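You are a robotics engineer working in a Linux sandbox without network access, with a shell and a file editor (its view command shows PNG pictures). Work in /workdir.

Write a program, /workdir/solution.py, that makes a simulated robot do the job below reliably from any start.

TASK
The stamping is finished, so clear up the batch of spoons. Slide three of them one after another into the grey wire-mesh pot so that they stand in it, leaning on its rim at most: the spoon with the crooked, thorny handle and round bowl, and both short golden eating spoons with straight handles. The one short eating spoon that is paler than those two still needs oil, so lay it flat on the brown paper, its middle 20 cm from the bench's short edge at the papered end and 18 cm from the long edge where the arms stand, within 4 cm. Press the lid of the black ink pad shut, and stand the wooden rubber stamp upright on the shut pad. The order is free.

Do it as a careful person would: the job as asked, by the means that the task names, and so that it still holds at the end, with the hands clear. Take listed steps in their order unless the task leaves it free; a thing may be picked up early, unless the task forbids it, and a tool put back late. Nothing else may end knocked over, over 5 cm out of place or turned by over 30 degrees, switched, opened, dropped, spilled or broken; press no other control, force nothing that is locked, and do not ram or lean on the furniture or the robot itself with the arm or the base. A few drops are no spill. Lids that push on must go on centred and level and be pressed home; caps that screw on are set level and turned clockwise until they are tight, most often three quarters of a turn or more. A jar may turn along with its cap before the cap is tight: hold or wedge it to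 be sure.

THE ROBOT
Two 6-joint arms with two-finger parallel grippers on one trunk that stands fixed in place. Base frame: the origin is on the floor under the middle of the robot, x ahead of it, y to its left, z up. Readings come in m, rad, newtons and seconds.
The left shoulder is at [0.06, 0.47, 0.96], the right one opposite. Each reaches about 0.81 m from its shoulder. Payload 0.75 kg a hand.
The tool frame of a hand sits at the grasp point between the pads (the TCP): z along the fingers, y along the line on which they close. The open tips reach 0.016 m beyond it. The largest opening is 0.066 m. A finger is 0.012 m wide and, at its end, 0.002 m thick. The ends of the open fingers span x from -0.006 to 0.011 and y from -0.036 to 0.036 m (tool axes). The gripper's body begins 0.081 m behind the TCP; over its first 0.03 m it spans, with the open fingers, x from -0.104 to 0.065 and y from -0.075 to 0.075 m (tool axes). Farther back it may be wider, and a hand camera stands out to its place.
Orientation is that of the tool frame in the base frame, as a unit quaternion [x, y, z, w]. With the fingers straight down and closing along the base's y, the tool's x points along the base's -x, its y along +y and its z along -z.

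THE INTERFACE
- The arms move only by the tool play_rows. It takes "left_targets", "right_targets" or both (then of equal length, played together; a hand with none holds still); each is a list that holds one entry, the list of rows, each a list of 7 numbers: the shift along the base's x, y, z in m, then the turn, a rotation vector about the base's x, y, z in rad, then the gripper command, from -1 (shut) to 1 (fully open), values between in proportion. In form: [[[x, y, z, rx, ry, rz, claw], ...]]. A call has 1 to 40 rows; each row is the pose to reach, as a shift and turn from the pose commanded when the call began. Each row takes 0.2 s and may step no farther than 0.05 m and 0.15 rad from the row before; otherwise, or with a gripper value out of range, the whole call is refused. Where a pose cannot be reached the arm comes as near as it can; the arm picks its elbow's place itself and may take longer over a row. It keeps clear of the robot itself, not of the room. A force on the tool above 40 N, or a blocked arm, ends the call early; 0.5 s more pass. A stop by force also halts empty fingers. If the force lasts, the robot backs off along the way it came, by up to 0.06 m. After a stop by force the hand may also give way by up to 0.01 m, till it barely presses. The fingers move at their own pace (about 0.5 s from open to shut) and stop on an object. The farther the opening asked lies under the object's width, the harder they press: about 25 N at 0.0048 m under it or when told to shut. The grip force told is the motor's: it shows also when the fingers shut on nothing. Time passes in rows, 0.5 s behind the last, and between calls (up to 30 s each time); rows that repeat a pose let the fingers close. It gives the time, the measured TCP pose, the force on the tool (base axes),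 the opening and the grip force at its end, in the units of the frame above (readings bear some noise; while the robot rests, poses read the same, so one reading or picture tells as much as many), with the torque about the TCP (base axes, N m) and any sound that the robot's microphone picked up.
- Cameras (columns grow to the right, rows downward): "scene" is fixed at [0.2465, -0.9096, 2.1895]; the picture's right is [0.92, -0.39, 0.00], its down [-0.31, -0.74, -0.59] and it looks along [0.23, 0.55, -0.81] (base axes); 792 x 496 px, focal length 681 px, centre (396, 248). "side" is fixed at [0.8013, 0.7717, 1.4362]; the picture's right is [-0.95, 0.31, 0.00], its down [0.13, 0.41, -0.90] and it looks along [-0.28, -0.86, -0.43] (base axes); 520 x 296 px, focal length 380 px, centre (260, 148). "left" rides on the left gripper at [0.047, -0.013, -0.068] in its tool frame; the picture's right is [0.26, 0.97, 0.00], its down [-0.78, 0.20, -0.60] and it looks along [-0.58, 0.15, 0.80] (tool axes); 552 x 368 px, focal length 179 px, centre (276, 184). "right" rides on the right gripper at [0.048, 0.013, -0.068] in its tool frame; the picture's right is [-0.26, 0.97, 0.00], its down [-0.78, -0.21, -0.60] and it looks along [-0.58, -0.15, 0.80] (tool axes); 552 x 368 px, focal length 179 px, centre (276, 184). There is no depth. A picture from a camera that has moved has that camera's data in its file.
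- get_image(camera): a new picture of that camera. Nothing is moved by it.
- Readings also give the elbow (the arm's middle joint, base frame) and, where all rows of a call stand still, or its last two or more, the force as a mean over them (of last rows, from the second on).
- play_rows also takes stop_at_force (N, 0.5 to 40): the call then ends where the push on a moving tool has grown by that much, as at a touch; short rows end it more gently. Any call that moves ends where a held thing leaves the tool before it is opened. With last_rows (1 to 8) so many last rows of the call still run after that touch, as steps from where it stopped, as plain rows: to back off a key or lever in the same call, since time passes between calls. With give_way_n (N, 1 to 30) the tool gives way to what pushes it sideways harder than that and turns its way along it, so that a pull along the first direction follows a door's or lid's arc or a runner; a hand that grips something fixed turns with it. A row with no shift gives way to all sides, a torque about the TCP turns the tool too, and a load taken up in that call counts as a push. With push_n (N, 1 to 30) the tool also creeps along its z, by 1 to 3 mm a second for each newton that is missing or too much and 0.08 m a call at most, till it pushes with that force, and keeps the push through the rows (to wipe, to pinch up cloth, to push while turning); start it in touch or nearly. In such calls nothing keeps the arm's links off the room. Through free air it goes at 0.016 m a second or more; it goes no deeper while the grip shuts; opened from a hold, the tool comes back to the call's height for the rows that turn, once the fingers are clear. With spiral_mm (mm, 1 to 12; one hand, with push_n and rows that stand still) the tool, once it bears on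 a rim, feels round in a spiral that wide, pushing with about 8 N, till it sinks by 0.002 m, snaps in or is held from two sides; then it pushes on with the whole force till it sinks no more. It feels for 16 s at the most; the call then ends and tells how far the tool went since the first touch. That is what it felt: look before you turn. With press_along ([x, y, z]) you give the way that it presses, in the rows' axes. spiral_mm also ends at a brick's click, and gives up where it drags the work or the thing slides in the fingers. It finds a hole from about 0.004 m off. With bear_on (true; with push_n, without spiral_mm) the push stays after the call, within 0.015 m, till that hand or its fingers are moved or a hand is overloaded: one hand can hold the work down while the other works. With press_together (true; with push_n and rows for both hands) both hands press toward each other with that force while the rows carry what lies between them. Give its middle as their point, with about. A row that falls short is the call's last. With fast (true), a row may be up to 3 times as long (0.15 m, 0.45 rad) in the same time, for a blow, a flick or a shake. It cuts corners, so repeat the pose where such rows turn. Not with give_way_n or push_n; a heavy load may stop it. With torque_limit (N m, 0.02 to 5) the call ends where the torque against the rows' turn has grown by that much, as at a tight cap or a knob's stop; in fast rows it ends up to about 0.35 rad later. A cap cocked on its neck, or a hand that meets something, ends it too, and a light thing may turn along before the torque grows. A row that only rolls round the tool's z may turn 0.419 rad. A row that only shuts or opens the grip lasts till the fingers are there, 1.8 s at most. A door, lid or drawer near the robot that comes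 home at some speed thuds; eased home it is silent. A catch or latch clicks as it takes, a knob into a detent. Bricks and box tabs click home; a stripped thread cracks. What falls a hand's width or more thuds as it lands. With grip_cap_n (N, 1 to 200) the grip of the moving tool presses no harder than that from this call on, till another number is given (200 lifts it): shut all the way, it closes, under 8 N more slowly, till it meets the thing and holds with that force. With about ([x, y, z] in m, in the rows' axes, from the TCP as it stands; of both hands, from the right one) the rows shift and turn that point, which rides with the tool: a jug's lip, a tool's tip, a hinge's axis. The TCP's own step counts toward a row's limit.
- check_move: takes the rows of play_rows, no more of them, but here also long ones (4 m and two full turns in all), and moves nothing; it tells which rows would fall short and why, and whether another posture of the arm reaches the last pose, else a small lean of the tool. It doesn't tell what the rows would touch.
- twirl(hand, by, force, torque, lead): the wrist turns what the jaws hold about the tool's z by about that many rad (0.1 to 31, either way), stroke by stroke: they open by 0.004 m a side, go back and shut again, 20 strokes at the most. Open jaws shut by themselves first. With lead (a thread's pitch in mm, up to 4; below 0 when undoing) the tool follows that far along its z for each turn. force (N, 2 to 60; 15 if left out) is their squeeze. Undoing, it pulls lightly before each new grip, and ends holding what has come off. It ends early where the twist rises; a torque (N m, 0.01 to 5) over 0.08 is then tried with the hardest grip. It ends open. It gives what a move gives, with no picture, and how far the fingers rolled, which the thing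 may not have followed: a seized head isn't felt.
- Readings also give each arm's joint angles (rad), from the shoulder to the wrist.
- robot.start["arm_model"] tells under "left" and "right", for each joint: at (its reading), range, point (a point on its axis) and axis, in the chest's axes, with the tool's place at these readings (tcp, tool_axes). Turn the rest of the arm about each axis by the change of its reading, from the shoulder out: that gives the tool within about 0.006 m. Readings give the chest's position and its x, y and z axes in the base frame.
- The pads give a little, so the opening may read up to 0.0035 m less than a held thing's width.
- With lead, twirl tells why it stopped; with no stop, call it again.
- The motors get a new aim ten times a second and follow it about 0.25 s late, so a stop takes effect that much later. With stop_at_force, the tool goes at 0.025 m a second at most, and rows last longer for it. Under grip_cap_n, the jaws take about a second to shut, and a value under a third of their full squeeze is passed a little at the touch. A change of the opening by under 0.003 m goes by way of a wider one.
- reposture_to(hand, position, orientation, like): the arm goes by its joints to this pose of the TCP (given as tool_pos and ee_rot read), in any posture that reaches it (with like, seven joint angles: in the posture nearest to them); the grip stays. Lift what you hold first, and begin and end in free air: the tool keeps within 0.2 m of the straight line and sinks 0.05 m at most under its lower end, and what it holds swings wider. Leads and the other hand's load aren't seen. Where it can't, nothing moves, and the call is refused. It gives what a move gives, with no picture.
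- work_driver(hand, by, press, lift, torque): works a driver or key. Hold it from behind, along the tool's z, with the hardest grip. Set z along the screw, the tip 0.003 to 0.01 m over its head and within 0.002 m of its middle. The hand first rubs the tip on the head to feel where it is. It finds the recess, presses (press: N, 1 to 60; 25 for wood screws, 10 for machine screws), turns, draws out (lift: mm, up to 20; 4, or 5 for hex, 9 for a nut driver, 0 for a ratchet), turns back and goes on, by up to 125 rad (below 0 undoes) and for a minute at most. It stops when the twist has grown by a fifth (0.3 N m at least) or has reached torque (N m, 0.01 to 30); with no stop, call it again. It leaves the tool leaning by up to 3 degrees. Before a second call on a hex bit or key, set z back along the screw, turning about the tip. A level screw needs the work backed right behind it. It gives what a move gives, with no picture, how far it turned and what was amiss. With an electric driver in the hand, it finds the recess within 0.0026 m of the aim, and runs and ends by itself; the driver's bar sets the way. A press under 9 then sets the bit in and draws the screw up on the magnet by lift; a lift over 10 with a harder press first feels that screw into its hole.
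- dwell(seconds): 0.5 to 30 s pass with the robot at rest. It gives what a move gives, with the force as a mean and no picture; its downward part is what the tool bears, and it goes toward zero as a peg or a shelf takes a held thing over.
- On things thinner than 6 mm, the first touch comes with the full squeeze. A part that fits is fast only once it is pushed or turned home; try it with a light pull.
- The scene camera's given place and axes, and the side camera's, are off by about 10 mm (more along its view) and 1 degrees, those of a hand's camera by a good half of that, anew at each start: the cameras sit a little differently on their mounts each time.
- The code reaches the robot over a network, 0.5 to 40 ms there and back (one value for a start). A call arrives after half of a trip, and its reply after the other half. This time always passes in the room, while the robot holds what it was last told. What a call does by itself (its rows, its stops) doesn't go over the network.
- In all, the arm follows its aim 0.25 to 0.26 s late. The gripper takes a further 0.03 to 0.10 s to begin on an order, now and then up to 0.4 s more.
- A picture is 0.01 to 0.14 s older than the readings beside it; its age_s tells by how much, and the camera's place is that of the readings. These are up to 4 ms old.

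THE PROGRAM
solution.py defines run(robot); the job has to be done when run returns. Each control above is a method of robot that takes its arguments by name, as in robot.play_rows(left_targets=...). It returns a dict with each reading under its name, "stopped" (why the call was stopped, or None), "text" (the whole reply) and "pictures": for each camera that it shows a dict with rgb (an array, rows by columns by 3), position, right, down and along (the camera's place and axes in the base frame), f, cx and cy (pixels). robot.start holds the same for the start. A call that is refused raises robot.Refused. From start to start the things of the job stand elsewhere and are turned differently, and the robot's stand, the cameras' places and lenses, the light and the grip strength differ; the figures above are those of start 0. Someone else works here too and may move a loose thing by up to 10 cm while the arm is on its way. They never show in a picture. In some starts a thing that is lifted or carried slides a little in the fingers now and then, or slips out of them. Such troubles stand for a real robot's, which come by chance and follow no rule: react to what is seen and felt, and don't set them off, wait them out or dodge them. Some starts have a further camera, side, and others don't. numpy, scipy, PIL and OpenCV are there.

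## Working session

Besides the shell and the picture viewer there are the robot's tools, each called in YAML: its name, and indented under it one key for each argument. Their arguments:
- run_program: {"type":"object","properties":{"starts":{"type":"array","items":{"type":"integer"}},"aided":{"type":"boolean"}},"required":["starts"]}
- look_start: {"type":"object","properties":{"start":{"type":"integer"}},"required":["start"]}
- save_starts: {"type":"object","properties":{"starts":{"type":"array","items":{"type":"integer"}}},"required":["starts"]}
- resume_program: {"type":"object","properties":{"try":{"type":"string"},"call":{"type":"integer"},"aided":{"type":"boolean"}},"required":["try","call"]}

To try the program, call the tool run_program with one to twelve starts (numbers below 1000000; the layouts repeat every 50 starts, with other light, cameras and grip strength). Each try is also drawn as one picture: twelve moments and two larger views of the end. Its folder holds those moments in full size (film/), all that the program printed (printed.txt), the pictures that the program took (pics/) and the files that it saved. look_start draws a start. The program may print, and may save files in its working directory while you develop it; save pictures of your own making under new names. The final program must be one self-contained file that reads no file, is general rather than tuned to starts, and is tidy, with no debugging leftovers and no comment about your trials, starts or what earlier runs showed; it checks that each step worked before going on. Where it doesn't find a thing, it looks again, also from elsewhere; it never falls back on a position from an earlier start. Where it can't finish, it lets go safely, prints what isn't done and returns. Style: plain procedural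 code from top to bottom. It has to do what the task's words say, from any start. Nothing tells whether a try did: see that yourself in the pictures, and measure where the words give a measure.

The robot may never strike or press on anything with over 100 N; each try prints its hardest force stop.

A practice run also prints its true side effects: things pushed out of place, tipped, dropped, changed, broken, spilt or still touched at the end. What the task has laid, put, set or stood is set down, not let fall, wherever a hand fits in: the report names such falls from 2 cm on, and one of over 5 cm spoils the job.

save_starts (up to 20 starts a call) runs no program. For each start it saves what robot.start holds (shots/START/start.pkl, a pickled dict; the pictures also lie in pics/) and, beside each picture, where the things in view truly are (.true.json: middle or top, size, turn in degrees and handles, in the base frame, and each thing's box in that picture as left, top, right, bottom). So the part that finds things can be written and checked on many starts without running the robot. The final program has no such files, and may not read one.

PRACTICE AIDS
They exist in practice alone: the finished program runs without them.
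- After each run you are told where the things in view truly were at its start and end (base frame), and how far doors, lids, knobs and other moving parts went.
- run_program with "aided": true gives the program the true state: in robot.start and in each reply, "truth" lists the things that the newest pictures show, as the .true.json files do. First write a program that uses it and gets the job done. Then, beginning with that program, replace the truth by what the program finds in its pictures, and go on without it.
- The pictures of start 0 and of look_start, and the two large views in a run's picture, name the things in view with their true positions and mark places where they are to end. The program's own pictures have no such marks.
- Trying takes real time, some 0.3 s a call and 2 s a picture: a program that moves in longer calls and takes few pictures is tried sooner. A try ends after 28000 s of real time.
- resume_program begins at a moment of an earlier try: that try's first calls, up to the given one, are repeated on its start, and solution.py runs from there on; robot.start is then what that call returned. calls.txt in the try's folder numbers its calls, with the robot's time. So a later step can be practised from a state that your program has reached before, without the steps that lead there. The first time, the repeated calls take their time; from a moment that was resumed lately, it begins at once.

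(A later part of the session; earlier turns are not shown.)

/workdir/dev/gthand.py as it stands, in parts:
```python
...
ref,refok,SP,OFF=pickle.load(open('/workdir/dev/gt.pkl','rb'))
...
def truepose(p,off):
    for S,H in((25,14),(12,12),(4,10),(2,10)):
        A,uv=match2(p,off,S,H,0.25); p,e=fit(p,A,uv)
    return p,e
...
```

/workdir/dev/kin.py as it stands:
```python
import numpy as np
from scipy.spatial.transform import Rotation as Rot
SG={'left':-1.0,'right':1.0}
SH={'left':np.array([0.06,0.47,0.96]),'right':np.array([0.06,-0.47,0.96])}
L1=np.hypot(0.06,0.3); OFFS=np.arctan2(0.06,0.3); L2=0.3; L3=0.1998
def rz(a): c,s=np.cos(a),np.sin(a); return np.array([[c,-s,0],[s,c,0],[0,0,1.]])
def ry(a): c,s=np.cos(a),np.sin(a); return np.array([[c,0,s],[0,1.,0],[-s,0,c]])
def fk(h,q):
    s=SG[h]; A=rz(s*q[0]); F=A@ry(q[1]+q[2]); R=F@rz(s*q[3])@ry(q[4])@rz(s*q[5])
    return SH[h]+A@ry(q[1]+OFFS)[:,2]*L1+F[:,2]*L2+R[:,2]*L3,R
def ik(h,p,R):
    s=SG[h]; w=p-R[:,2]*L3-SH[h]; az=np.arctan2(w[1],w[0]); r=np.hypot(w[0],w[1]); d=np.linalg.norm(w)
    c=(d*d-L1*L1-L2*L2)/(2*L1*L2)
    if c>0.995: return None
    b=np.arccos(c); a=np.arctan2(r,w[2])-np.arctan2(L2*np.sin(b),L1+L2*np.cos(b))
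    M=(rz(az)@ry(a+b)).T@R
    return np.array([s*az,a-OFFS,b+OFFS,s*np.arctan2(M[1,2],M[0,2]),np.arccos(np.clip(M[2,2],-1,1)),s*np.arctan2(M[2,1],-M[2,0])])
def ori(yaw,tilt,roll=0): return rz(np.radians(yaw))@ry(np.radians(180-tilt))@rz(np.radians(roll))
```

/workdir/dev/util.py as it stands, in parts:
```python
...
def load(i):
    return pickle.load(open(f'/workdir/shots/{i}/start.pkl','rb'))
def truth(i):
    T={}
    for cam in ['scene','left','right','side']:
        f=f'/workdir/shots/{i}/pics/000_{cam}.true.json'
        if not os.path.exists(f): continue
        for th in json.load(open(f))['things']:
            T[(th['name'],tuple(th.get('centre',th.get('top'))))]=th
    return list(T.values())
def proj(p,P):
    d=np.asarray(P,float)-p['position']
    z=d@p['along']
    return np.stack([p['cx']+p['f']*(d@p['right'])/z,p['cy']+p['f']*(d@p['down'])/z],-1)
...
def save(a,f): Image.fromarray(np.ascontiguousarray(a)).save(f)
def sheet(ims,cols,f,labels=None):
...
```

```bash
cd /workdir/dev; cat > fric.py <<'E'
from util import *
from kin import *
np.set_printoptions(precision=1,suppress=True,linewidth=200)
for s in(0,13):
  st,LOG,MOV=pickle.load(open(f'../runs/005_start{s}/log.pkl','rb'))
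  prev={}
  for h,(p,R),r in MOV[:22]:
    qc=ik(h,p,R); q=np.array(r[h+'_joint angles'])[[0,1,3,4,5,6]]
    pf,Rf=fk(h,q)
    if h in prev: print(h,'dcmd',((qc-prev[h][0])*1000).round(),'dq',((q-prev[h][1])*1000).round(),'lag',((qc-q)*1000).round(),'err',((r[h+'_tool_pos']-p)*1000).round(), 'fk',((pf-r[h+'_tool_pos'])*1000).round(1))
    prev[h]=(qc,q)
E
python3 fric.py
```

```text
right dcmd [ 1423.   412.  -112.   -63.  -152. -1178.] dq [ 1414.   408.  -104.   -47.  -145. -1174.] lag [  9.   6. -17. -16.  -2.  -4.] err [-4. -3. -2.] fk [0.3 0.3 0.3]
right dcmd [ 251.  282. -622.  172. -163. 1622.] dq [ 260.  288. -623.  148. -167. 1612.] lag [ -0.   0. -16.   8.   2.   5.] err [ 0. -2. -5.] fk [ 0.5 -0.  -0.2]
right dcmd [-403. -207.  468. -183.  300. 1560.] dq [-396. -162.  424. -185.  321. 1557.] lag [ -7. -44.  28.  10. -20.   9.] err [ 4.  3. -9.] fk [0.2 0.2 0.1]
right dcmd [ 21. -29.  24.   5.   7.  22.] dq [ 16. -30.  26.   2.   7.  23.] lag [ -1. -44.  25.  13. -19.   7.] err [ 5.  1. -9.] fk [0.2 0.4 0.2]
right dcmd [ -4.   4. -29.  -2.  24.  -6.] dq [ 0. -1. -7.  0. 22.  0.] lag [ -5. -38.   3.  12. -17.   2.] err [  1.   1. -12.] fk [ 0.1 -0.3 -0.5]
right dcmd [ -8.  10. -52.  -3.  42. -12.] dq [ -6.   0. -54.   0.  39. -11.] lag [ -7. -29.   5.   9. -14.   1.] err [ 0.  1. -8.] fk [ 0.6  0.5 -0.6]
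right dcmd [   24.  -118.   -20.    68.  -247. -1212.] dq [   25.  -114.   -16.    60.  -257. -1200.] lag [ -8. -33.   1.  17.  -4. -11.] err [  4.   2. -13.] fk [ 0.2  0.6 -0.3]
right dcmd [-241.  -87.  424.  281. -688.  996.] dq [-236.  -84.  403.  268. -665. 1003.] lag [-12. -36.  22.  29. -27. -18.] err [  1.   2. -12.] fk [ 0.8 -0.   0.4]
right dcmd [  485.   133.  -315.  -119.   289. -1423.] dq [  475.    91.  -276.   -99.   252. -1428.] lag [ -2.   6. -16.   9.  10. -13.] err [-1. -2. -3.] fk [ 0.   0.4 -0. ]
right dcmd [-10.  28. -59.   2.  33.  -5.] dq [ -4.  28. -57.   0.  31.  -5.] lag [ -8.   5. -19.  12.  12. -13.] err [-2. -0. -3.] fk [ 0.2  0.1 -0.7]
right dcmd [  5. -18.  42.  -1. -24.   1.] dq [  0.   2.  21.   0. -16.   0.] lag [ -3. -15.   3.  11.   3. -12.] err [ 2.  2. -6.] fk [ 0.4  0.2 -0.2]
right dcmd [ 14. -24.  48.  -4. -25.  10.] dq [ 13.  -7.  45.  -4. -22.   5.] lag [ -2. -32.   6.  10.   0.  -7.] err [  4.   3. -13.] fk [ 0.4  0.2 -0.2]
right dcmd [-116.  197. -315. -256.  367.  982.] dq [-110.  174. -314. -254.  373.  973.] lag [-8. -9.  4.  8. -6.  2.] err [-1.  2. -3.] fk [ 0.4  0.6 -0.2]
right dcmd [-147. -519.  734.  -24. -773. -410.] dq [-143. -495.  726.  -37. -766. -384.] lag [-13. -33.  12.  21. -13. -25.] err [  3.   4. -10.] fk [ 0.2  0.8 -0.8]
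right dcmd [  47.  218. -288.  257.  174. 2197.] dq [  34.  200. -295.  270.  195. 2174.] lag [  1. -15.  19.   8. -34.  -1.] err [-0. -2. -3.] fk [ 0.3  0.2 -0.1]
right dcmd [ -2.  18. -19.   2.   0.  -3.] dq [  0.  21. -23.   2.   2.   2.] lag [ -2. -18.  24.   8. -36.  -6.] err [-0. -1. -3.] fk [ 0.2  0.6 -0.1]
right dcmd [ -8.   4. -45.   2.  42.  -3.] dq [ -5.   2. -38.   2.  37.   0.] lag [ -5. -16.  17.   8. -31.  -9.] err [-1.  1. -5.] fk [0.4 0.1 0.2]
right dcmd [-13.   7. -17.   8.  12. -13.] dq [-12.   9. -23.   7.  15. -10.] lag [ -6. -18.  23.   9. -34. -13.] err [-1.  1. -4.] fk [0.2 0.4 0.1]
right dcmd [    9.   139.  -186.  -330.   376. -1766.] dq [    9.   131.  -169.  -333.   353. -1768.] lag [ -7. -11.   5.  12. -11. -11.] err [-1.  1. -3.] fk [0.4 0.2 0. ]
right dcmd [ 363.   -2.   49. -478. -144.  495.] dq [ 359.    3.   35. -466. -134.  483.] lag [ -3. -16.  20.   1. -21.   1.] err [-0.  1. -1.] fk [ 0.2  0.  -0.4]
right dcmd [ -454.   -73.   149.   689.   391. -2461.] dq [ -455.   -59.   159.   692.   366. -2450.] lag [ -2. -30.  10.  -3.   3. -10.] err [ 4.  3. -8.] fk [ 0.5  0.3 -0.2]
right dcmd [1205.  588. -547.   10. -111. 2003.] dq [1209.  628. -613.   -7.  -53. 2000.] lag [ -4. -36.  64.  17. -51.   2.] err [ 0. -2. -0.] fk [ 0.2  0.6 -0.3]
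right dcmd [  52. -105.  192. -102. -297. -961.] dq [  51.  -90.  234.  -97. -333. -950.] lag [ -4. -50.  22.  12. -15.  -9.] err [  3.   1. -21.] fk [ 0.1  0.4 -0. ]
right dcmd [-198. -333.  539.   48. -402. -258.] dq [-191. -346.  545.   38. -403. -248.] lag [-10. -38.  16.  22. -14. -20.] err [  3.   2. -15.] fk [0.4 0.3 0.1]
right dcmd [ -2.  -8.  21.   1. -14.  -1.] dq [ -1.  -9.  26.   2. -16.  -3.] lag [-11. -36.  11.  21. -12. -18.] err [  2.   2. -15.] fk [0.1 0.8 0.2]
right dcmd [ 20.   2.  20. -10. -21.  23.] dq [ 12.   0.  19.  -7. -19.  17.] lag [ -4. -34.  12.  18. -14. -12.] err [  2.  -0. -14.] fk [ 0.4 -0.1 -0.3]
right dcmd [  7. -38.  61.  -4. -22.  10.] dq [  7. -36.  61.  -4. -25.  11.] lag [ -3. -36.  11.  18. -11. -13.] err [  3.  -0. -15.] fk [ 0.6 -0.1 -0.2]
right dcmd [ -233.   147.  -275.   688.   274. -2886.] dq [ -239.   124.  -277.   714.   287. -2889.] lag [  3. -13.  13.  -8. -24. -10.] err [-1. -0. -2.] fk [ 0.   0.6 -0.3]
right dcmd [ 474.   -7. -292. -355.  245. 2106.] dq [ 473.    1. -276. -361.  216. 2095.] lag [  4. -21.  -2.  -2.   5.   0.] err [  5.   2. -11.] fk [ 0.1 -0.1 -0. ]
right dcmd [  57. -539. 1063. -491. -762. 1019.] dq [  70. -536. 1049. -512. -740. 1036.] lag [ -9. -25.  12.  20. -17. -17.] err [ 2.  1. -6.] fk [-0.1  0.5 -0.5]
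right dcmd [-39.  13.   3.  26. -23. -48.] dq [-37.  -5.   7.  23. -28. -41.] lag [-12.  -7.   8.  23. -12. -24.] err [-1.  1. -0.] fk [ 0.4 -0.1  0.3]
right dcmd [  5. -21.  13.  -2.   9.   5.] dq [-2. -3. 12.  2.  0. -2.] lag [ -4. -25.   9.  18.  -3. -17.] err [ 3.  2. -6.] fk [ 0.5 -0.2 -0.3]
right dcmd [ -5. -13.  17.   3.  -5.  -5.] dq [  2. -14.  14.   0.   0.   0.] lag [-11. -23.  11.  21.  -8. -22.] err [ 2.  3. -5.] fk [0.2 0.6 0.1]
right dcmd [ -193.   345.  -532.   405.   607. -2808.] dq [ -208.   330.  -532.   438.   621. -2828.] lag [  4.  -8.  12. -12. -22.  -2.] err [-2. -0.  1.] fk [ 0.3  0.4 -0.7]
right dcmd [ 111.    1. -162. -259.  484. 2200.] dq [ 115.    1. -152. -274.  458. 2193.] lag [ 0. -8.  2.  3.  3.  5.] err [ 2.  0. -2.] fk [ 0.4  0.2 -0.2]
right dcmd [  235.  -367.   527.  -371.  -601. -2391.] dq [  224.  -340.   492.  -340.  -562. -2402.] lag [ 11. -35.  37. -28. -36.  16.] err [ 2.  2. -4.] fk [0.1 0.7 0.6]
right dcmd [-44.  -9.   8.  12. -16. -42.] dq [-35.  -7.   5.   5. -13. -42.] lag [  3. -37.  40. -21. -39.  16.] err [ 1.  4. -2.] fk [0.6 0.8 0.1]
right dcmd [-9. -5.  9.  2. -8. -6.] dq [-11.  -3.   9.   3.  -8.  -9.] lag [  5. -39.  40. -22. -39.  19.] err [ 1.  4. -3.] fk [ 0.7  0.3 -0.1]
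right dcmd [-12. -18.  35.   1. -20.  -4.] dq [-12. -20.  35.   2. -19.  -5.] lag [  5. -36.  40. -22. -40.  19.] err [ 1.  3. -2.] fk [ 0.4  0.4 -0. ]
right dcmd [-305.  562. -738.  395.  465. 2902.] dq [-288.  524. -698.  354.  427. 2924.] lag [-12.   1.  -0.  19.  -2.  -3.] err [-1.  1.  1.] fk [ 0.1 -0.1 -0.3]
right dcmd [ 125.  -23. -180.  106. -106. -461.] dq [ 117.    2. -178.  107. -103. -453.] lag [ -3. -23.  -2.  18.  -5. -11.] err [  3.   0. -12.] fk [ 0.3  0.2 -0.8]
right dcmd [ 316. -367.  689. -276. -575.  590.] dq [ 316. -351.  658. -267. -555.  583.] lag [ -3. -39.  29.   9. -25.  -4.] err [ 4.  4. -7.] fk [-0.1  0.5 -0.4]
```

```bash
cd /workdir/dev
python3 - <<'E'
from util import *
L=pickle.load(open('../runs/004_start0/log.pkl','rb'))
ims=[r['pictures'][c]['rgb'] for c,r,s in L if c!='scene']
def z(a):
    a=a[120:250,170:390].astype(float)/255
    return cv2.resize((a**0.5*255).astype(np.uint8),None,fx=3.6,fy=3.6,interpolation=cv2.INTER_CUBIC)
sheet([z(ims[k]) for k in (3,5,4,11)],2,'/tmp/a.png')
print([s[c+'_finger_gap'] for c,r,s in L if c!='scene'])
E
```

```text
[0.0662, 0.0662, 0.0662, 0.0662, 0.0, 0.0331, 0.0661, 0.0661, 0.0661, 0.0661, 0.0661, 0.0659, 0.0659, 0.0659, 0.0659, 0.0659]
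```

View /tmp/a.png

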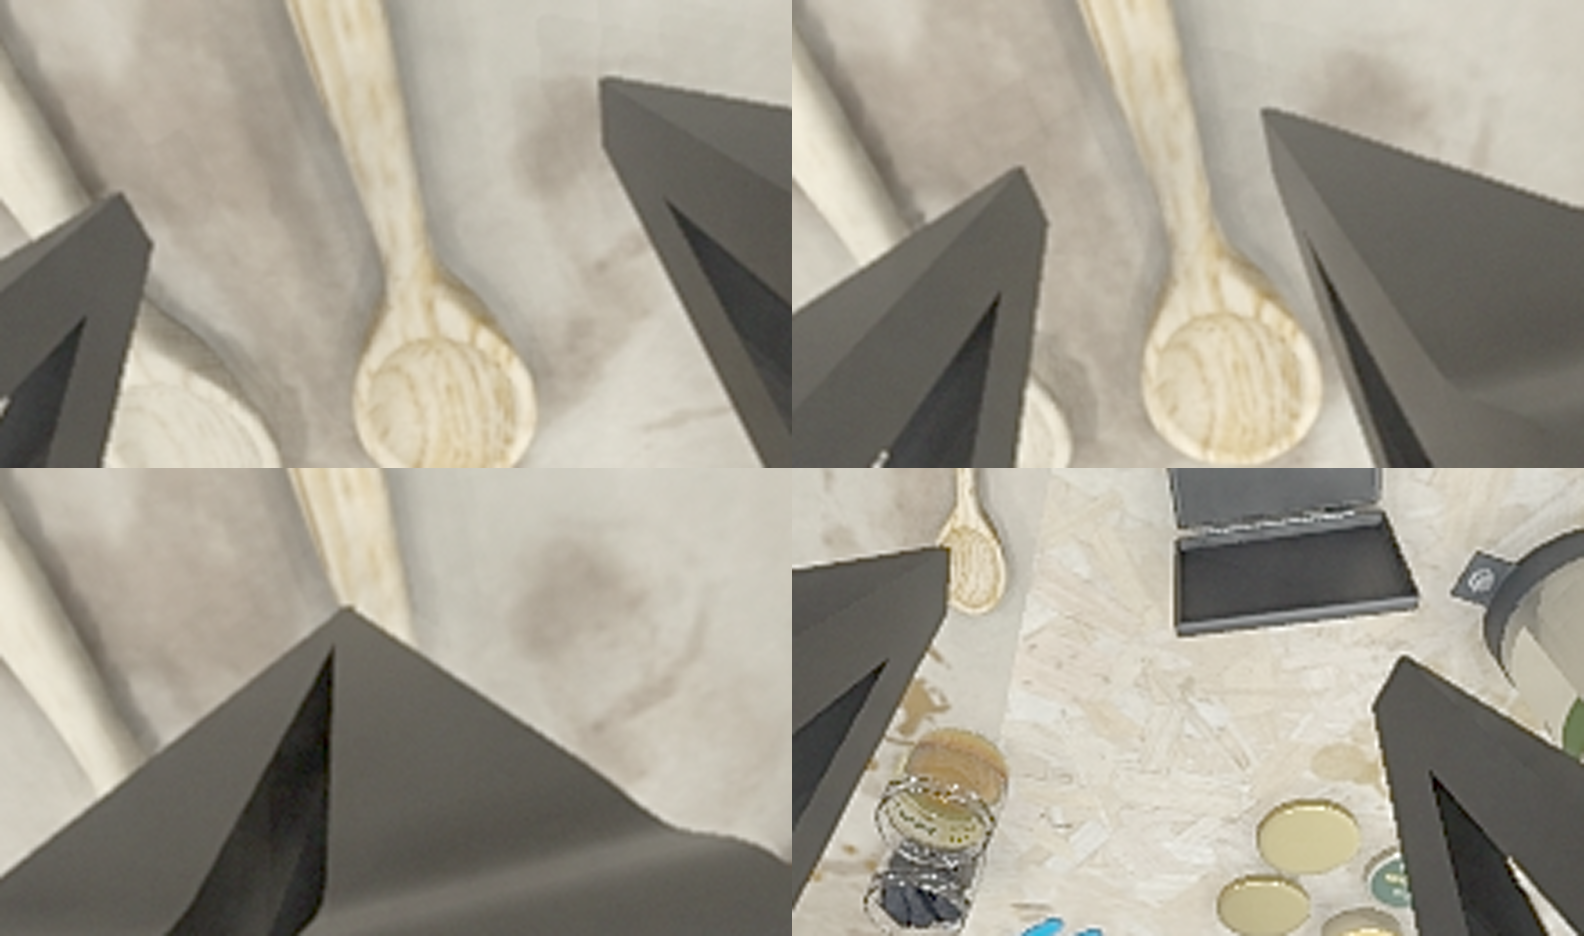

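```bash
cd /workdir/dev; python3 - <<'E'
from util import *
from scipy.spatial.transform import Rotation as Rot
out=[]
for h in('right','left'):
    A=np.zeros((368,552),np.float32)
    for i in range(50):
        s=load(i); p=s['pictures'][h]
        m=(p['rgb'].max(2)<60).astype(np.uint8)
        A+=m
        if i<4:
            R=Rot.from_quat(s[h+'_ee_rot']).as_matrix()
            print(h,R.T@(p['position']-s[h+'_tool_pos']),R.T@p['right'],R.T@p['along'])
    out.append((A*5).astype(np.uint8))
out+= [load(i)['pictures']['right']['rgb'] for i in (3,8,13,20)]
sheet(out,3,'/tmp/a.png')
E
```

```text
right [ 0.0466  0.0116 -0.0677] [-0.256   0.9667  0.0016] [-0.5784 -0.1545  0.801 ]
right [ 0.0472  0.0144 -0.0678] [-0.2586  0.966  -0.001 ] [-0.576  -0.1533  0.803 ]
right [ 0.0478  0.0142 -0.0679] [-0.2572  0.9663  0.0006] [-0.5767 -0.1539  0.8023]
right [ 0.0485  0.0133 -0.0675] [-0.2554  0.9668 -0.0007] [-0.577  -0.1518  0.8024]
left [ 0.0477 -0.0121 -0.0673] [ 0.2559  0.9667 -0.0001] [-0.5774  0.1529  0.802 ]
left [ 0.0475 -0.0131 -0.0672] [ 0.2542  0.9671 -0.001 ] [-0.5758  0.1522  0.8034]
left [ 0.0475 -0.013  -0.0672] [0.2548 0.9669 0.0005] [-0.5772  0.1516  0.8025]
left [ 0.0476 -0.0131 -0.067 ] [ 0.2563  0.9666 -0.0003] [-0.5753  0.1527  0.8035]
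```

View /tmp/a.png

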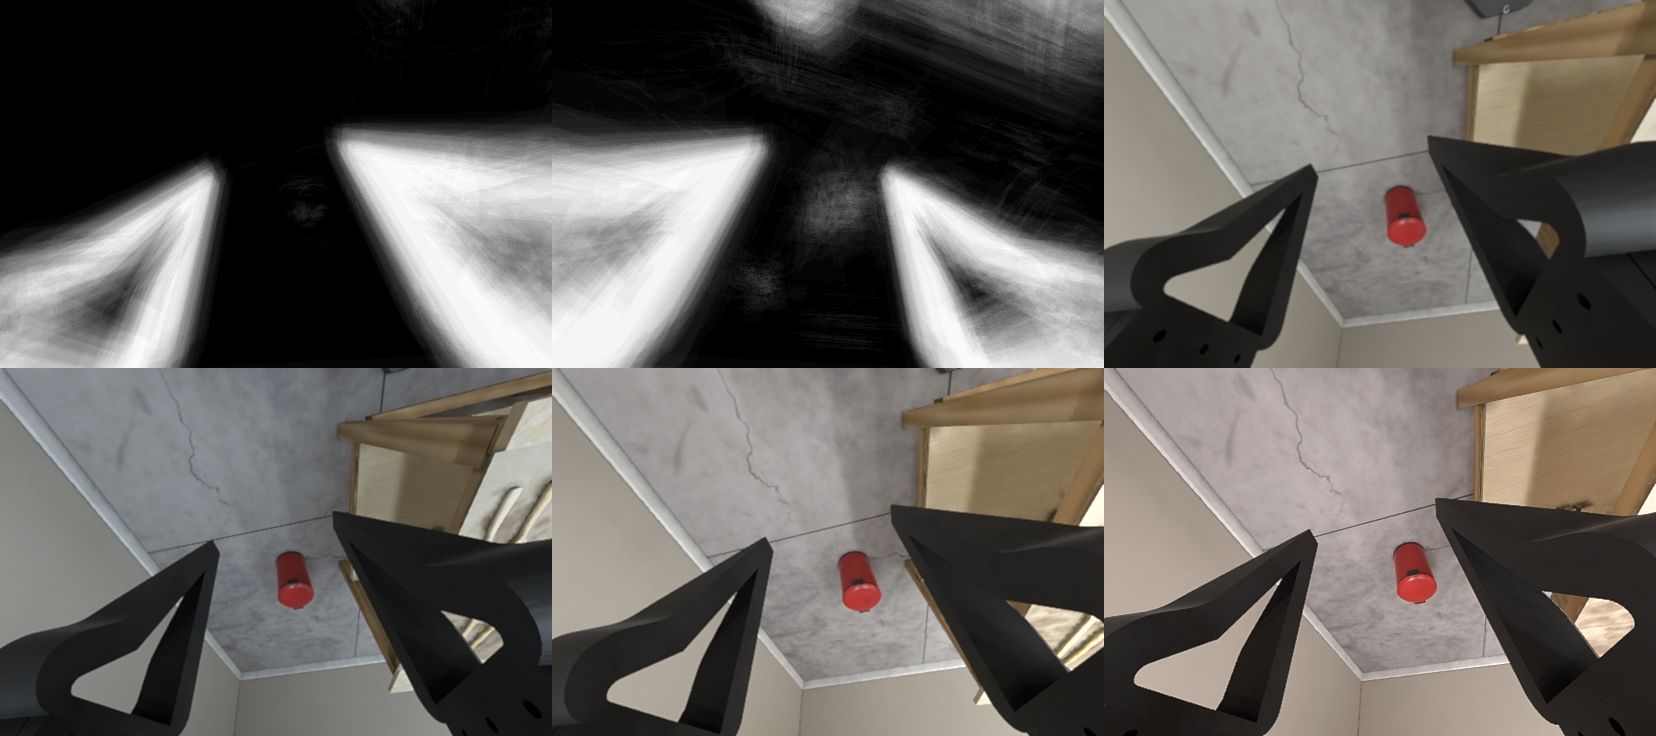

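```bash
cd /workdir/dev; cat > fingerfit.py <<'E'
from util import *
from scipy.spatial.transform import Rotation as Rot
from scipy.optimize import least_squares
from scipy.ndimage import map_coordinates
import itertools
def edges(m,gap):
    xa,ta,xb,xc,yc,xd,yd,zt,y0=m; E=[]
    for s in(-1,1):
        g=gap/2+y0
        E+=[((xa,s*(g+ta),zt),(xd,s*(g+yd),zt-0.03),s,14),((xb,s*g,zt),(xa,s*g,zt),s,3),((xc,s*(g+yc),zt-0.05),(xb,s*g,zt),s,14)]
    return E
def cam(c,d):
    R=Rot.from_rotvec(d[3:]).as_matrix()@c[1]
    return dict(position=c[0]+d[:3],right=R[:,0],down=R[:,1],along=R[:,2],f=179.,cx=276.,cy=184.)
def pts(m,gap,p):
    U=[];N=[];I=[]
    for k,(a,b,s,n) in enumerate(edges(m,gap)):
        u=proj(p,np.array([a,b])); t=u[1]-u[0]; t/=np.linalg.norm(t)
        for f in np.linspace(0.15,0.85,n) if n==3 else np.linspace(0.08,0.92,n): U.append(u[0]+f*(u[1]-u[0])); N.append(s*np.array([t[1],-t[0]])); I.append(k)
    return np.array(U),np.array(N),np.array(I)
def samp(g,U): return map_coordinates(g,[U[...,1]-0.5,U[...,0]-0.5],order=1,mode='nearest')
D=[]
for i in range(50):
    s=load(i)
    for h in('right','left'):
        p=s['pictures'][h]; R=Rot.from_quat(s[h+'_ee_rot']).as_matrix()
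        Rc=R.T@np.array([p['right'],p['down'],p['along']]).T
        D.append([h,(R.T@(p['position']-s[h+'_tool_pos']),Rot.from_matrix(Rc).as_matrix()),s[h+'_finger_gap'],p['rgb'].astype(float).mean(2),np.zeros(6)])
for h in('right','left'):
    c=np.mean([d[1][0] for d in D if d[0]==h],0); R=Rot.from_matrix([d[1][1] for d in D if d[0]==h]).mean().as_matrix(); print(h,c,R.T)
    for d in D:
        if d[0]==h: d[1]=(c,R)
m=np.array([0.006,0.002,-0.006,-0.006,0,0.012,0.016,0.016,0.0])
import sys
if os.path.exists('finger.npy'): m=np.load('finger.npy')
for d in D:
    g=np.clip(cv2.GaussianBlur(d[3],(0,0),1.5),30,80); best=-1e9
    for t in itertools.product(np.arange(-12,13,2),np.arange(-10,11,2),np.arange(-14,15,4)):
        x=np.r_[np.array(t)/1000,0,0,0]; U,N,I=pts(m,d[2],cam(d[1],x)) if False else (None,None,None)
        break
    P=[];Q=[]
    U,N,I=pts(m,d[2],cam(d[1],np.zeros(6)))
    P=np.array([np.array(a)+f*(np.array(b)-a) for a,b,s,n in edges(m,d[2]) for f in np.linspace(0.1,0.9,n)])
    T=np.array(list(itertools.product(np.arange(-12,13,1.5),np.arange(-10,11,1.5),np.arange(-16,17,2))))/1000
    UU=proj(cam(d[1],np.zeros(6)),P[None]-T[:,None])
    sc=(samp(g,UU+3*N)-samp(g,UU-3*N)).mean(1); d[4][:3]=T[sc.argmax()]
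for it,W in enumerate((8,5,3,3)):
    OBS=[]
    for d in D:
        U,N,I=pts(m,d[2],cam(d[1],d[4])); t=np.arange(-W,W+0.01,0.25)
        S=U[:,None]+t[None,:,None]*N[:,None]; G=samp(d[3],S+0.75*N[:,None])-samp(d[3],S-0.75*N[:,None])
        G=G*(samp(d[3],S-2.5*N[:,None])<65)
        k=G.argmax(1); ok=G.max(1)>12
        OBS.append((S[np.arange(len(k)),k][ok],I[ok]))
    def r1(m,d,o,x):
        p=cam(d[1],x); u=proj(p,np.array([[a,b] for a,b,s,n in edges(m,d[2])])); t=u[:,1]-u[:,0]; t/=np.linalg.norm(t,axis=1)[:,None]
        e=o[0]-u[o[1],0]; return np.r_[(e[:,0]*t[o[1],1]-e[:,1]*t[o[1],0])/0.5,x[:3]/0.006,x[3:]/0.007]
    from scipy.sparse import lil_matrix
    n=[len(o[1])+6 for o in OBS]; Sp=lil_matrix((sum(n),9+6*len(D)),dtype=int); a=0
    for k,nn in enumerate(n): Sp[a:a+nn,:9]=1; Sp[a:a+nn,9+6*k:15+6*k]=1; a+=nn
    f=lambda x:np.concatenate([r1(x[:9],d,o,x[9+6*k:15+6*k]) for k,(d,o) in enumerate(zip(D,OBS))])
    r=least_squares(f,np.r_[m,np.concatenate([d[4] for d in D])],jac_sparsity=Sp,loss='soft_l1',x_scale=0.001,max_nfev=40)
    m=r.x[:9]
    for k,d in enumerate(D): d[4]=r.x[9+6*k:15+6*k]
    X=np.array([d[4] for d in D]); print(m*1000,np.median(abs(r.fun))*0.5,X.mean(0)*1000,X.std(0)*1000)
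np.save('finger.npy',m)
for s in(0,3,8,13): print(s,D[2*s][4]*1000,D[2*s+1][4]*1000)
ims=[]
for k in(0,1,6,7,16,17):
    d=D[k]; a=cv2.cvtColor((255*(d[3]/255)**0.5).astype(np.uint8),cv2.COLOR_GRAY2RGB); U,N,I=pts(m,d[2],cam(d[1],d[4]))
    for u in U: a[int(u[1]),int(u[0])]=(255,0,0)
    ims.append(a[100:330])
sheet(ims,3,'/tmp/a.png')
E
time python3 fingerfit.py
```

```text
right [ 0.0475  0.0126 -0.0676] [[-0.2564  0.9666 -0.0001]
 [-0.7755 -0.2057 -0.5969]
 [-0.577  -0.153   0.8023]]
left [ 0.0476 -0.0126 -0.0672] [[ 0.256   0.9667 -0.0002]
 [-0.7758  0.2053 -0.5967]
 [-0.5768  0.1529  0.8025]]
[ 13.0277   1.4605   4.1848 -11.7164   4.1727  19.2754  14.0007   5.2777  -4.4161] 0.14986282133887485 [-1.0033  0.1327  0.6241  0.3619  0.4984  0.3777] [4.1285 3.2821 4.9952 4.9842 5.3233 8.8455]
[17.7838  1.6276 10.4464 -7.1965  4.7715 23.9872 14.3614 -3.9353 -7.9944] 0.12206861484906639 [-0.2353  0.1755  0.2311  1.0391  0.1314  0.6419] [ 3.6678  3.9172  4.5165  6.7353  5.9102 10.1507]
[18.4364  1.7254 11.2854 -6.407   4.8145 24.6829 14.3566 -5.3009 -8.51  ] 0.10699988596956089 [-0.1407  0.1415  0.168   0.8433  0.0689  0.3246] [3.5897 4.0144 4.381  6.623  6.1368 9.8164]
[18.7878  1.5774 11.6625 -6.001   4.7996 25.0197 14.2584 -5.9098 -8.7411] 0.1072104986992799 [-0.1036  0.1211  0.1414  0.6576  0.0465  0.1515] [3.5444 4.0587 4.3271 6.5173 5.8549 9.816 ]
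0 [ 0.5785 -1.289   5.6763  2.5275 -7.2887 -1.8355] [ 2.3824  2.6975  1.7455 -0.8765 -4.6008 -1.7174]
3 [ 1.0203  1.1284 -3.1024  6.6276 -0.8603 -7.1346] [-1.6633  2.0706 -7.0781  5.0417 -0.9867 -7.3623]
8 [  4.3277  -2.5104  -0.1561 -10.878  -11.4908  -8.8394] [-0.9669  4.446  -3.9689 -5.6773 -2.001  -1.6095]
13 [ 1.2811 -3.7905  0.7683 -9.9268 -1.639   7.4292] [ -2.2353   5.4284   0.4662  -9.5461 -11.4234  -3.1778]
real	1m10.345s
user	1m8.768s
sys	0m0.579s
```

View /tmp/a.png

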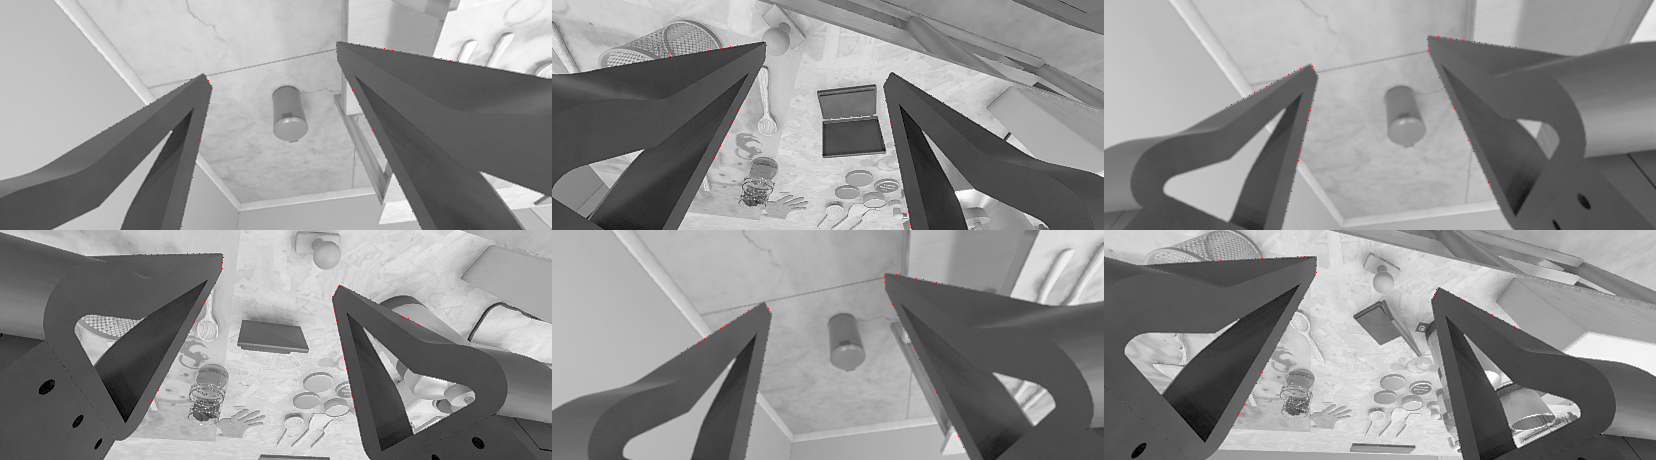

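```bash
cd /workdir/dev; sed -i 's/g=gap\/2+y0/g=gap\/2/' fingerfit.py; python3 -c "
import numpy as np
np.save('finger.npy',np.array([8.5,2.1,-1.3,-17,5,15,15,16.2,0])/1000)"; python3 fingerfit.py | tail -6
cat > closeup.py <<'E'
from gthand import *
L=pickle.load(open('../runs/004_start0/log.pkl','rb')); L=[(c,r['pictures'][c],s) for c,r,s in L if c!='scene']
out={}
for k in(0,1,2,3,6,11,12,13,14,15):
    q,e=truepose(L[k][1],OFF[0]); out[k]=q; print(k,(e<0.001).sum(),len(e),q['position'])
pickle.dump(out,open('close.pkl','wb'))
E
python3 closeup.py
```

```text
[  8.4553   2.2845  -1.1938 -18.7592   4.7503  14.7659  14.7109  16.2356   0.    ] 0.06735385185420778 [-0.0645  0.1806  0.1727  0.7848 -0.0493  0.0687] [4.8222 3.5003 5.8635 6.2383 5.7919 9.1799]
[  8.4642   2.2378  -1.1977 -18.7396   4.7374  14.7759  14.6759  16.2264   0.    ] 0.05188280203363663 [-0.0661  0.187   0.1651  0.8087 -0.0802  0.1225] [4.8251 3.4948 5.8564 6.205  5.6557 9.1491]
0 [ 0.7077  2.6693  7.5563  1.1697 -5.1796 -2.2621] [ 3.2256 -0.8273  2.2592 -0.2716 -2.3326 -1.4912]
3 [ 1.5486  6.1638 -4.3595  6.6322 -2.3912 -6.6051] [-2.0927 -1.8767 -9.5314  3.5294 -2.1428 -8.4349]
8 [  5.8328   1.2497  -0.2293 -10.2079 -10.8538  -8.0511] [-1.2132  1.6625 -5.2925 -4.7959 -2.5149 -0.7447]
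13 [  1.6646  -0.7322   1.0563 -11.1063  -0.5541   7.0822] [ -2.8391   2.8459   0.9315  -9.7577 -14.4004  -3.421 ]
0 180 235 [ 0.347  -0.2917  1.1798]
1 222 302 [ 0.4474 -0.25    1.1217]
2 136 191 [ 0.4347 -0.2487  1.0119]
3 124 172 [ 0.4291 -0.2493  0.9813]
6 183 237 [ 0.463  -0.1325  1.0355]
11 212 244 [0.3427 0.1377 1.2175]
12 221 268 [0.3548 0.1685 1.1002]
13 120 155 [0.2578 0.0838 1.0725]
14 201 227 [0.377  0.1596 1.079 ]
15 253 295 [0.3685 0.2228 1.2019]
```

```bash
cd /workdir/dev
python3 - <<'E'
from util import *
C=pickle.load(open('close.pkl','rb'))
def local(p,c,yaw,z,L,W,res=0.0002):
    u=np.arange(-L,L,res); v=np.arange(W,-W,-res); U,V=np.meshgrid(u,v); a=np.radians(yaw)
    P=np.stack([c[0]+U*np.cos(a)-V*np.sin(a),c[1]+U*np.sin(a)+V*np.cos(a),U*0+z],-1)
    uv=proj(p,P).astype(np.float32)-0.5
    im=cv2.remap(p['rgb'],uv[...,0],uv[...,1],cv2.INTER_CUBIC)
    for x in np.arange(-0.1,0.101,0.01):
        for y in np.arange(-0.03,0.031,0.01): cv2.circle(im,(int((x+L)/res),int((W-y)/res)),3 if abs(x)+abs(y)<1e-6 else 1,(255,0,0),-1)
    return im
ims=[local(C[k],(0.49,-0.26),0,0.888,0.11,0.032,0.000275) for k in(1,2)]
ims+=[local(C[k],(0.49,-0.32),0,0.888,0.11,0.032,0.000275) for k in(1,2)]
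ims+=[local(C[k],(0.472,0.055),10,0.888,0.11,0.032,0.000275) for k in(11,12)]
ims+=[local(C[k],(0.581,-0.17),162,0.89,0.11,0.032,0.000275) for k in(6,11)]
D=pickle.load(open('hand_gt.pkl','rb'))
ims+=[local(D[(0,'right')][k][1],(0.581,-0.17),162,0.89,0.11,0.032,0.000275) for k in(1,3,5,6)]
sheet(ims,2,'/tmp/a.png')
E
```

```text
(no output)
```

View /tmp/a.png

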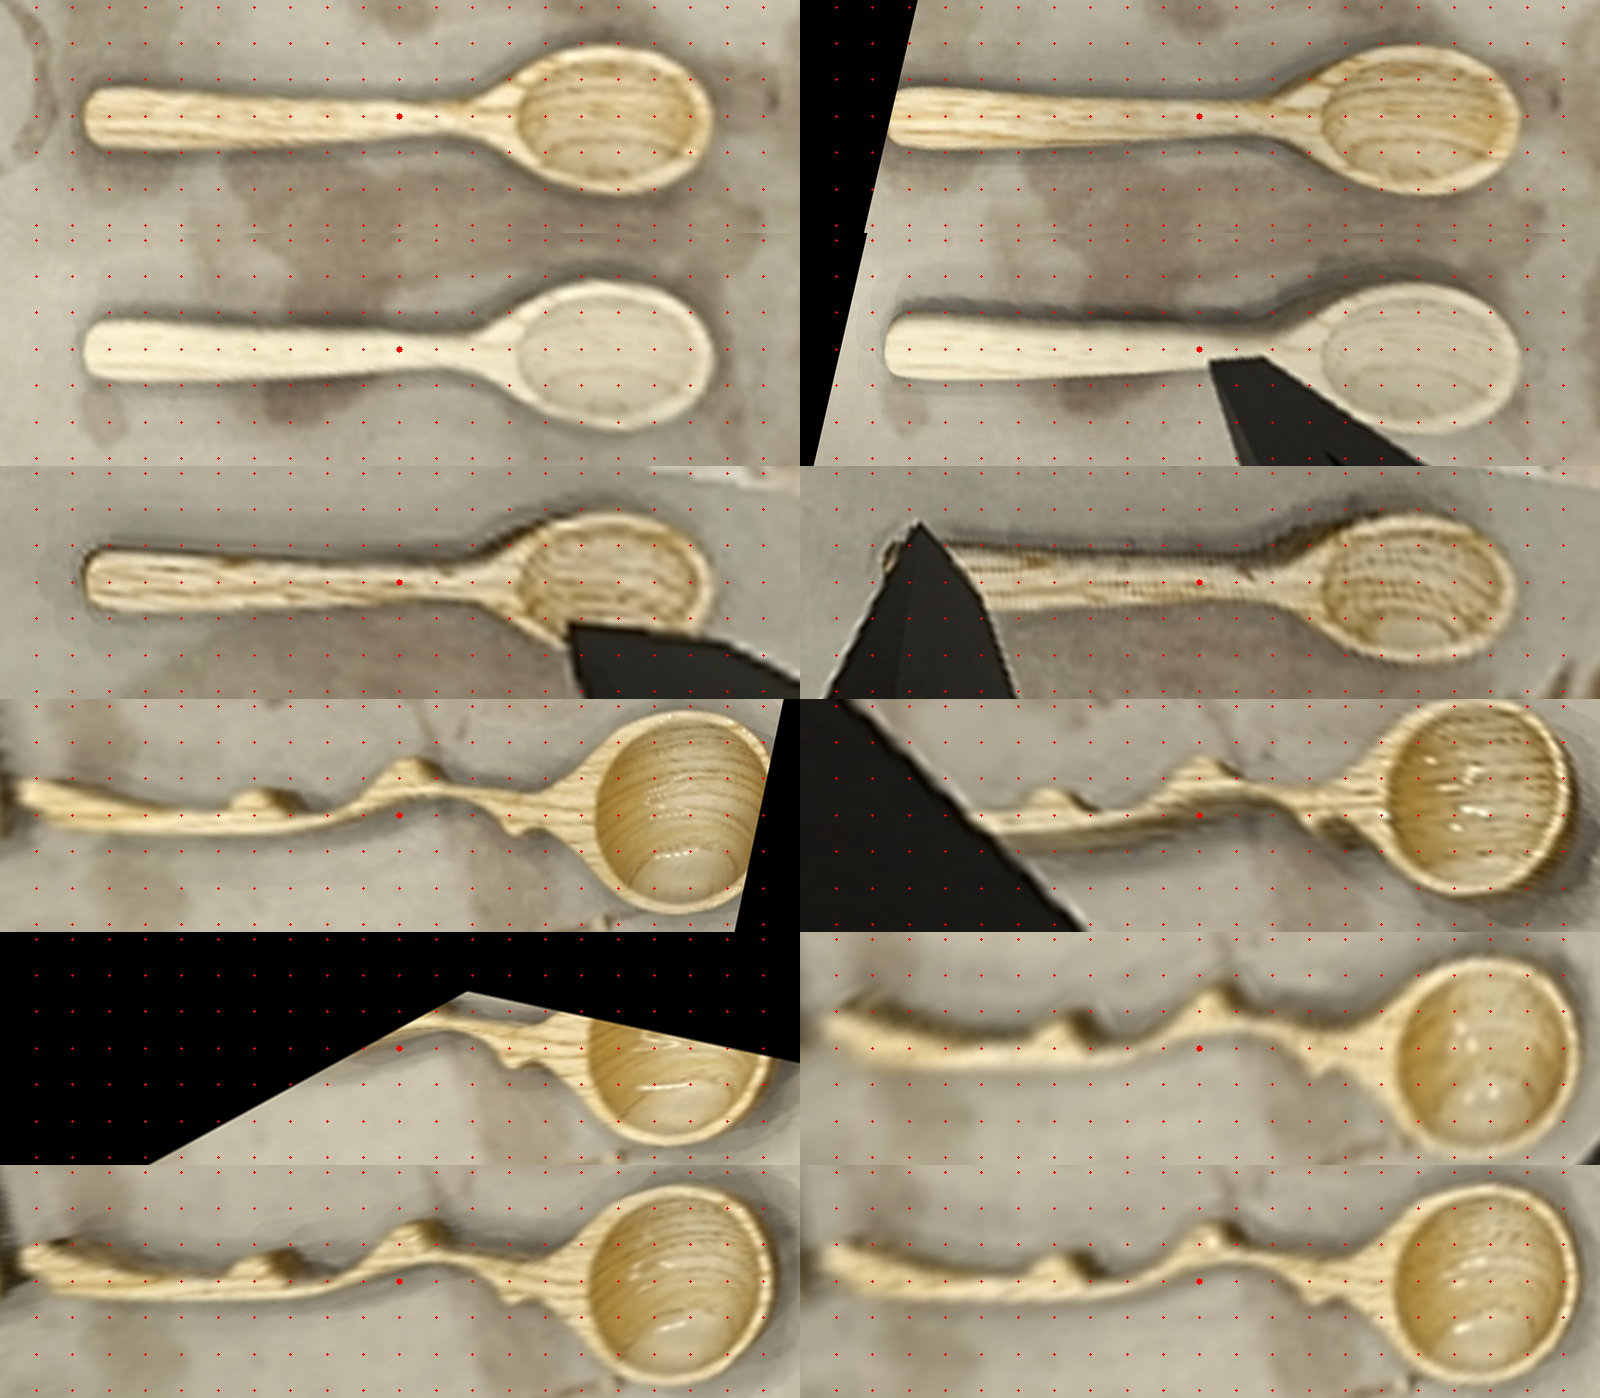

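```bash
cd /workdir/dev; python3 - <<'E'
from util import *
C=pickle.load(open('close.pkl','rb')); D=pickle.load(open('hand_gt.pkl','rb'))
def virt(p,c,half,n=390):
    d=np.array(c)-p['position']; dist=np.linalg.norm(d); d/=dist
    r=np.cross(d,[0,0,1]); r/=np.linalg.norm(r); dn=np.cross(d,r)
    u=np.linspace(-half,half,n); U,V=np.meshgrid(u,u)
    uv=proj(p,np.array(c)+U[...,None]*r+V[...,None]*dn).astype(np.float32)-0.5
    im=cv2.remap(p['rgb'],uv[...,0],uv[...,1],cv2.INTER_CUBIC)
    return (255*(im/255.)**0.75).astype(np.uint8)
def vis(p,c):
    u=proj(p,np.array(c)); return (np.array(c)-p['position'])@p['along']>0 and 25<u[0]<527 and 25<u[1]<150
ims=[]
for name,half,nn in(('rubber stamp',0.05,4),('ink pad',0.085,4),('brush pot',0.08,4)):
    cand=[]
    for (s,h),L in list(D.items())+[((0,'l'),[(0,q) for q in C.values()])]:
        c=[t for t in truth(s) if t['name']==name and 'centre' in t][0]['centre']
        if name=='ink pad': c=list(np.array(c)+[0,0,0.02])
        cand+=[(np.linalg.norm(l[1]['position']-c),l[1],c) for l in L if vis(l[1],c)]
    cand.sort(key=lambda a:a[0])
    ims+=[virt(p,c,half) for d,p,c in cand[:2*nn:2]]
sheet(ims,4,'/tmp/a.png')
E
```

```text
(no output)
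```

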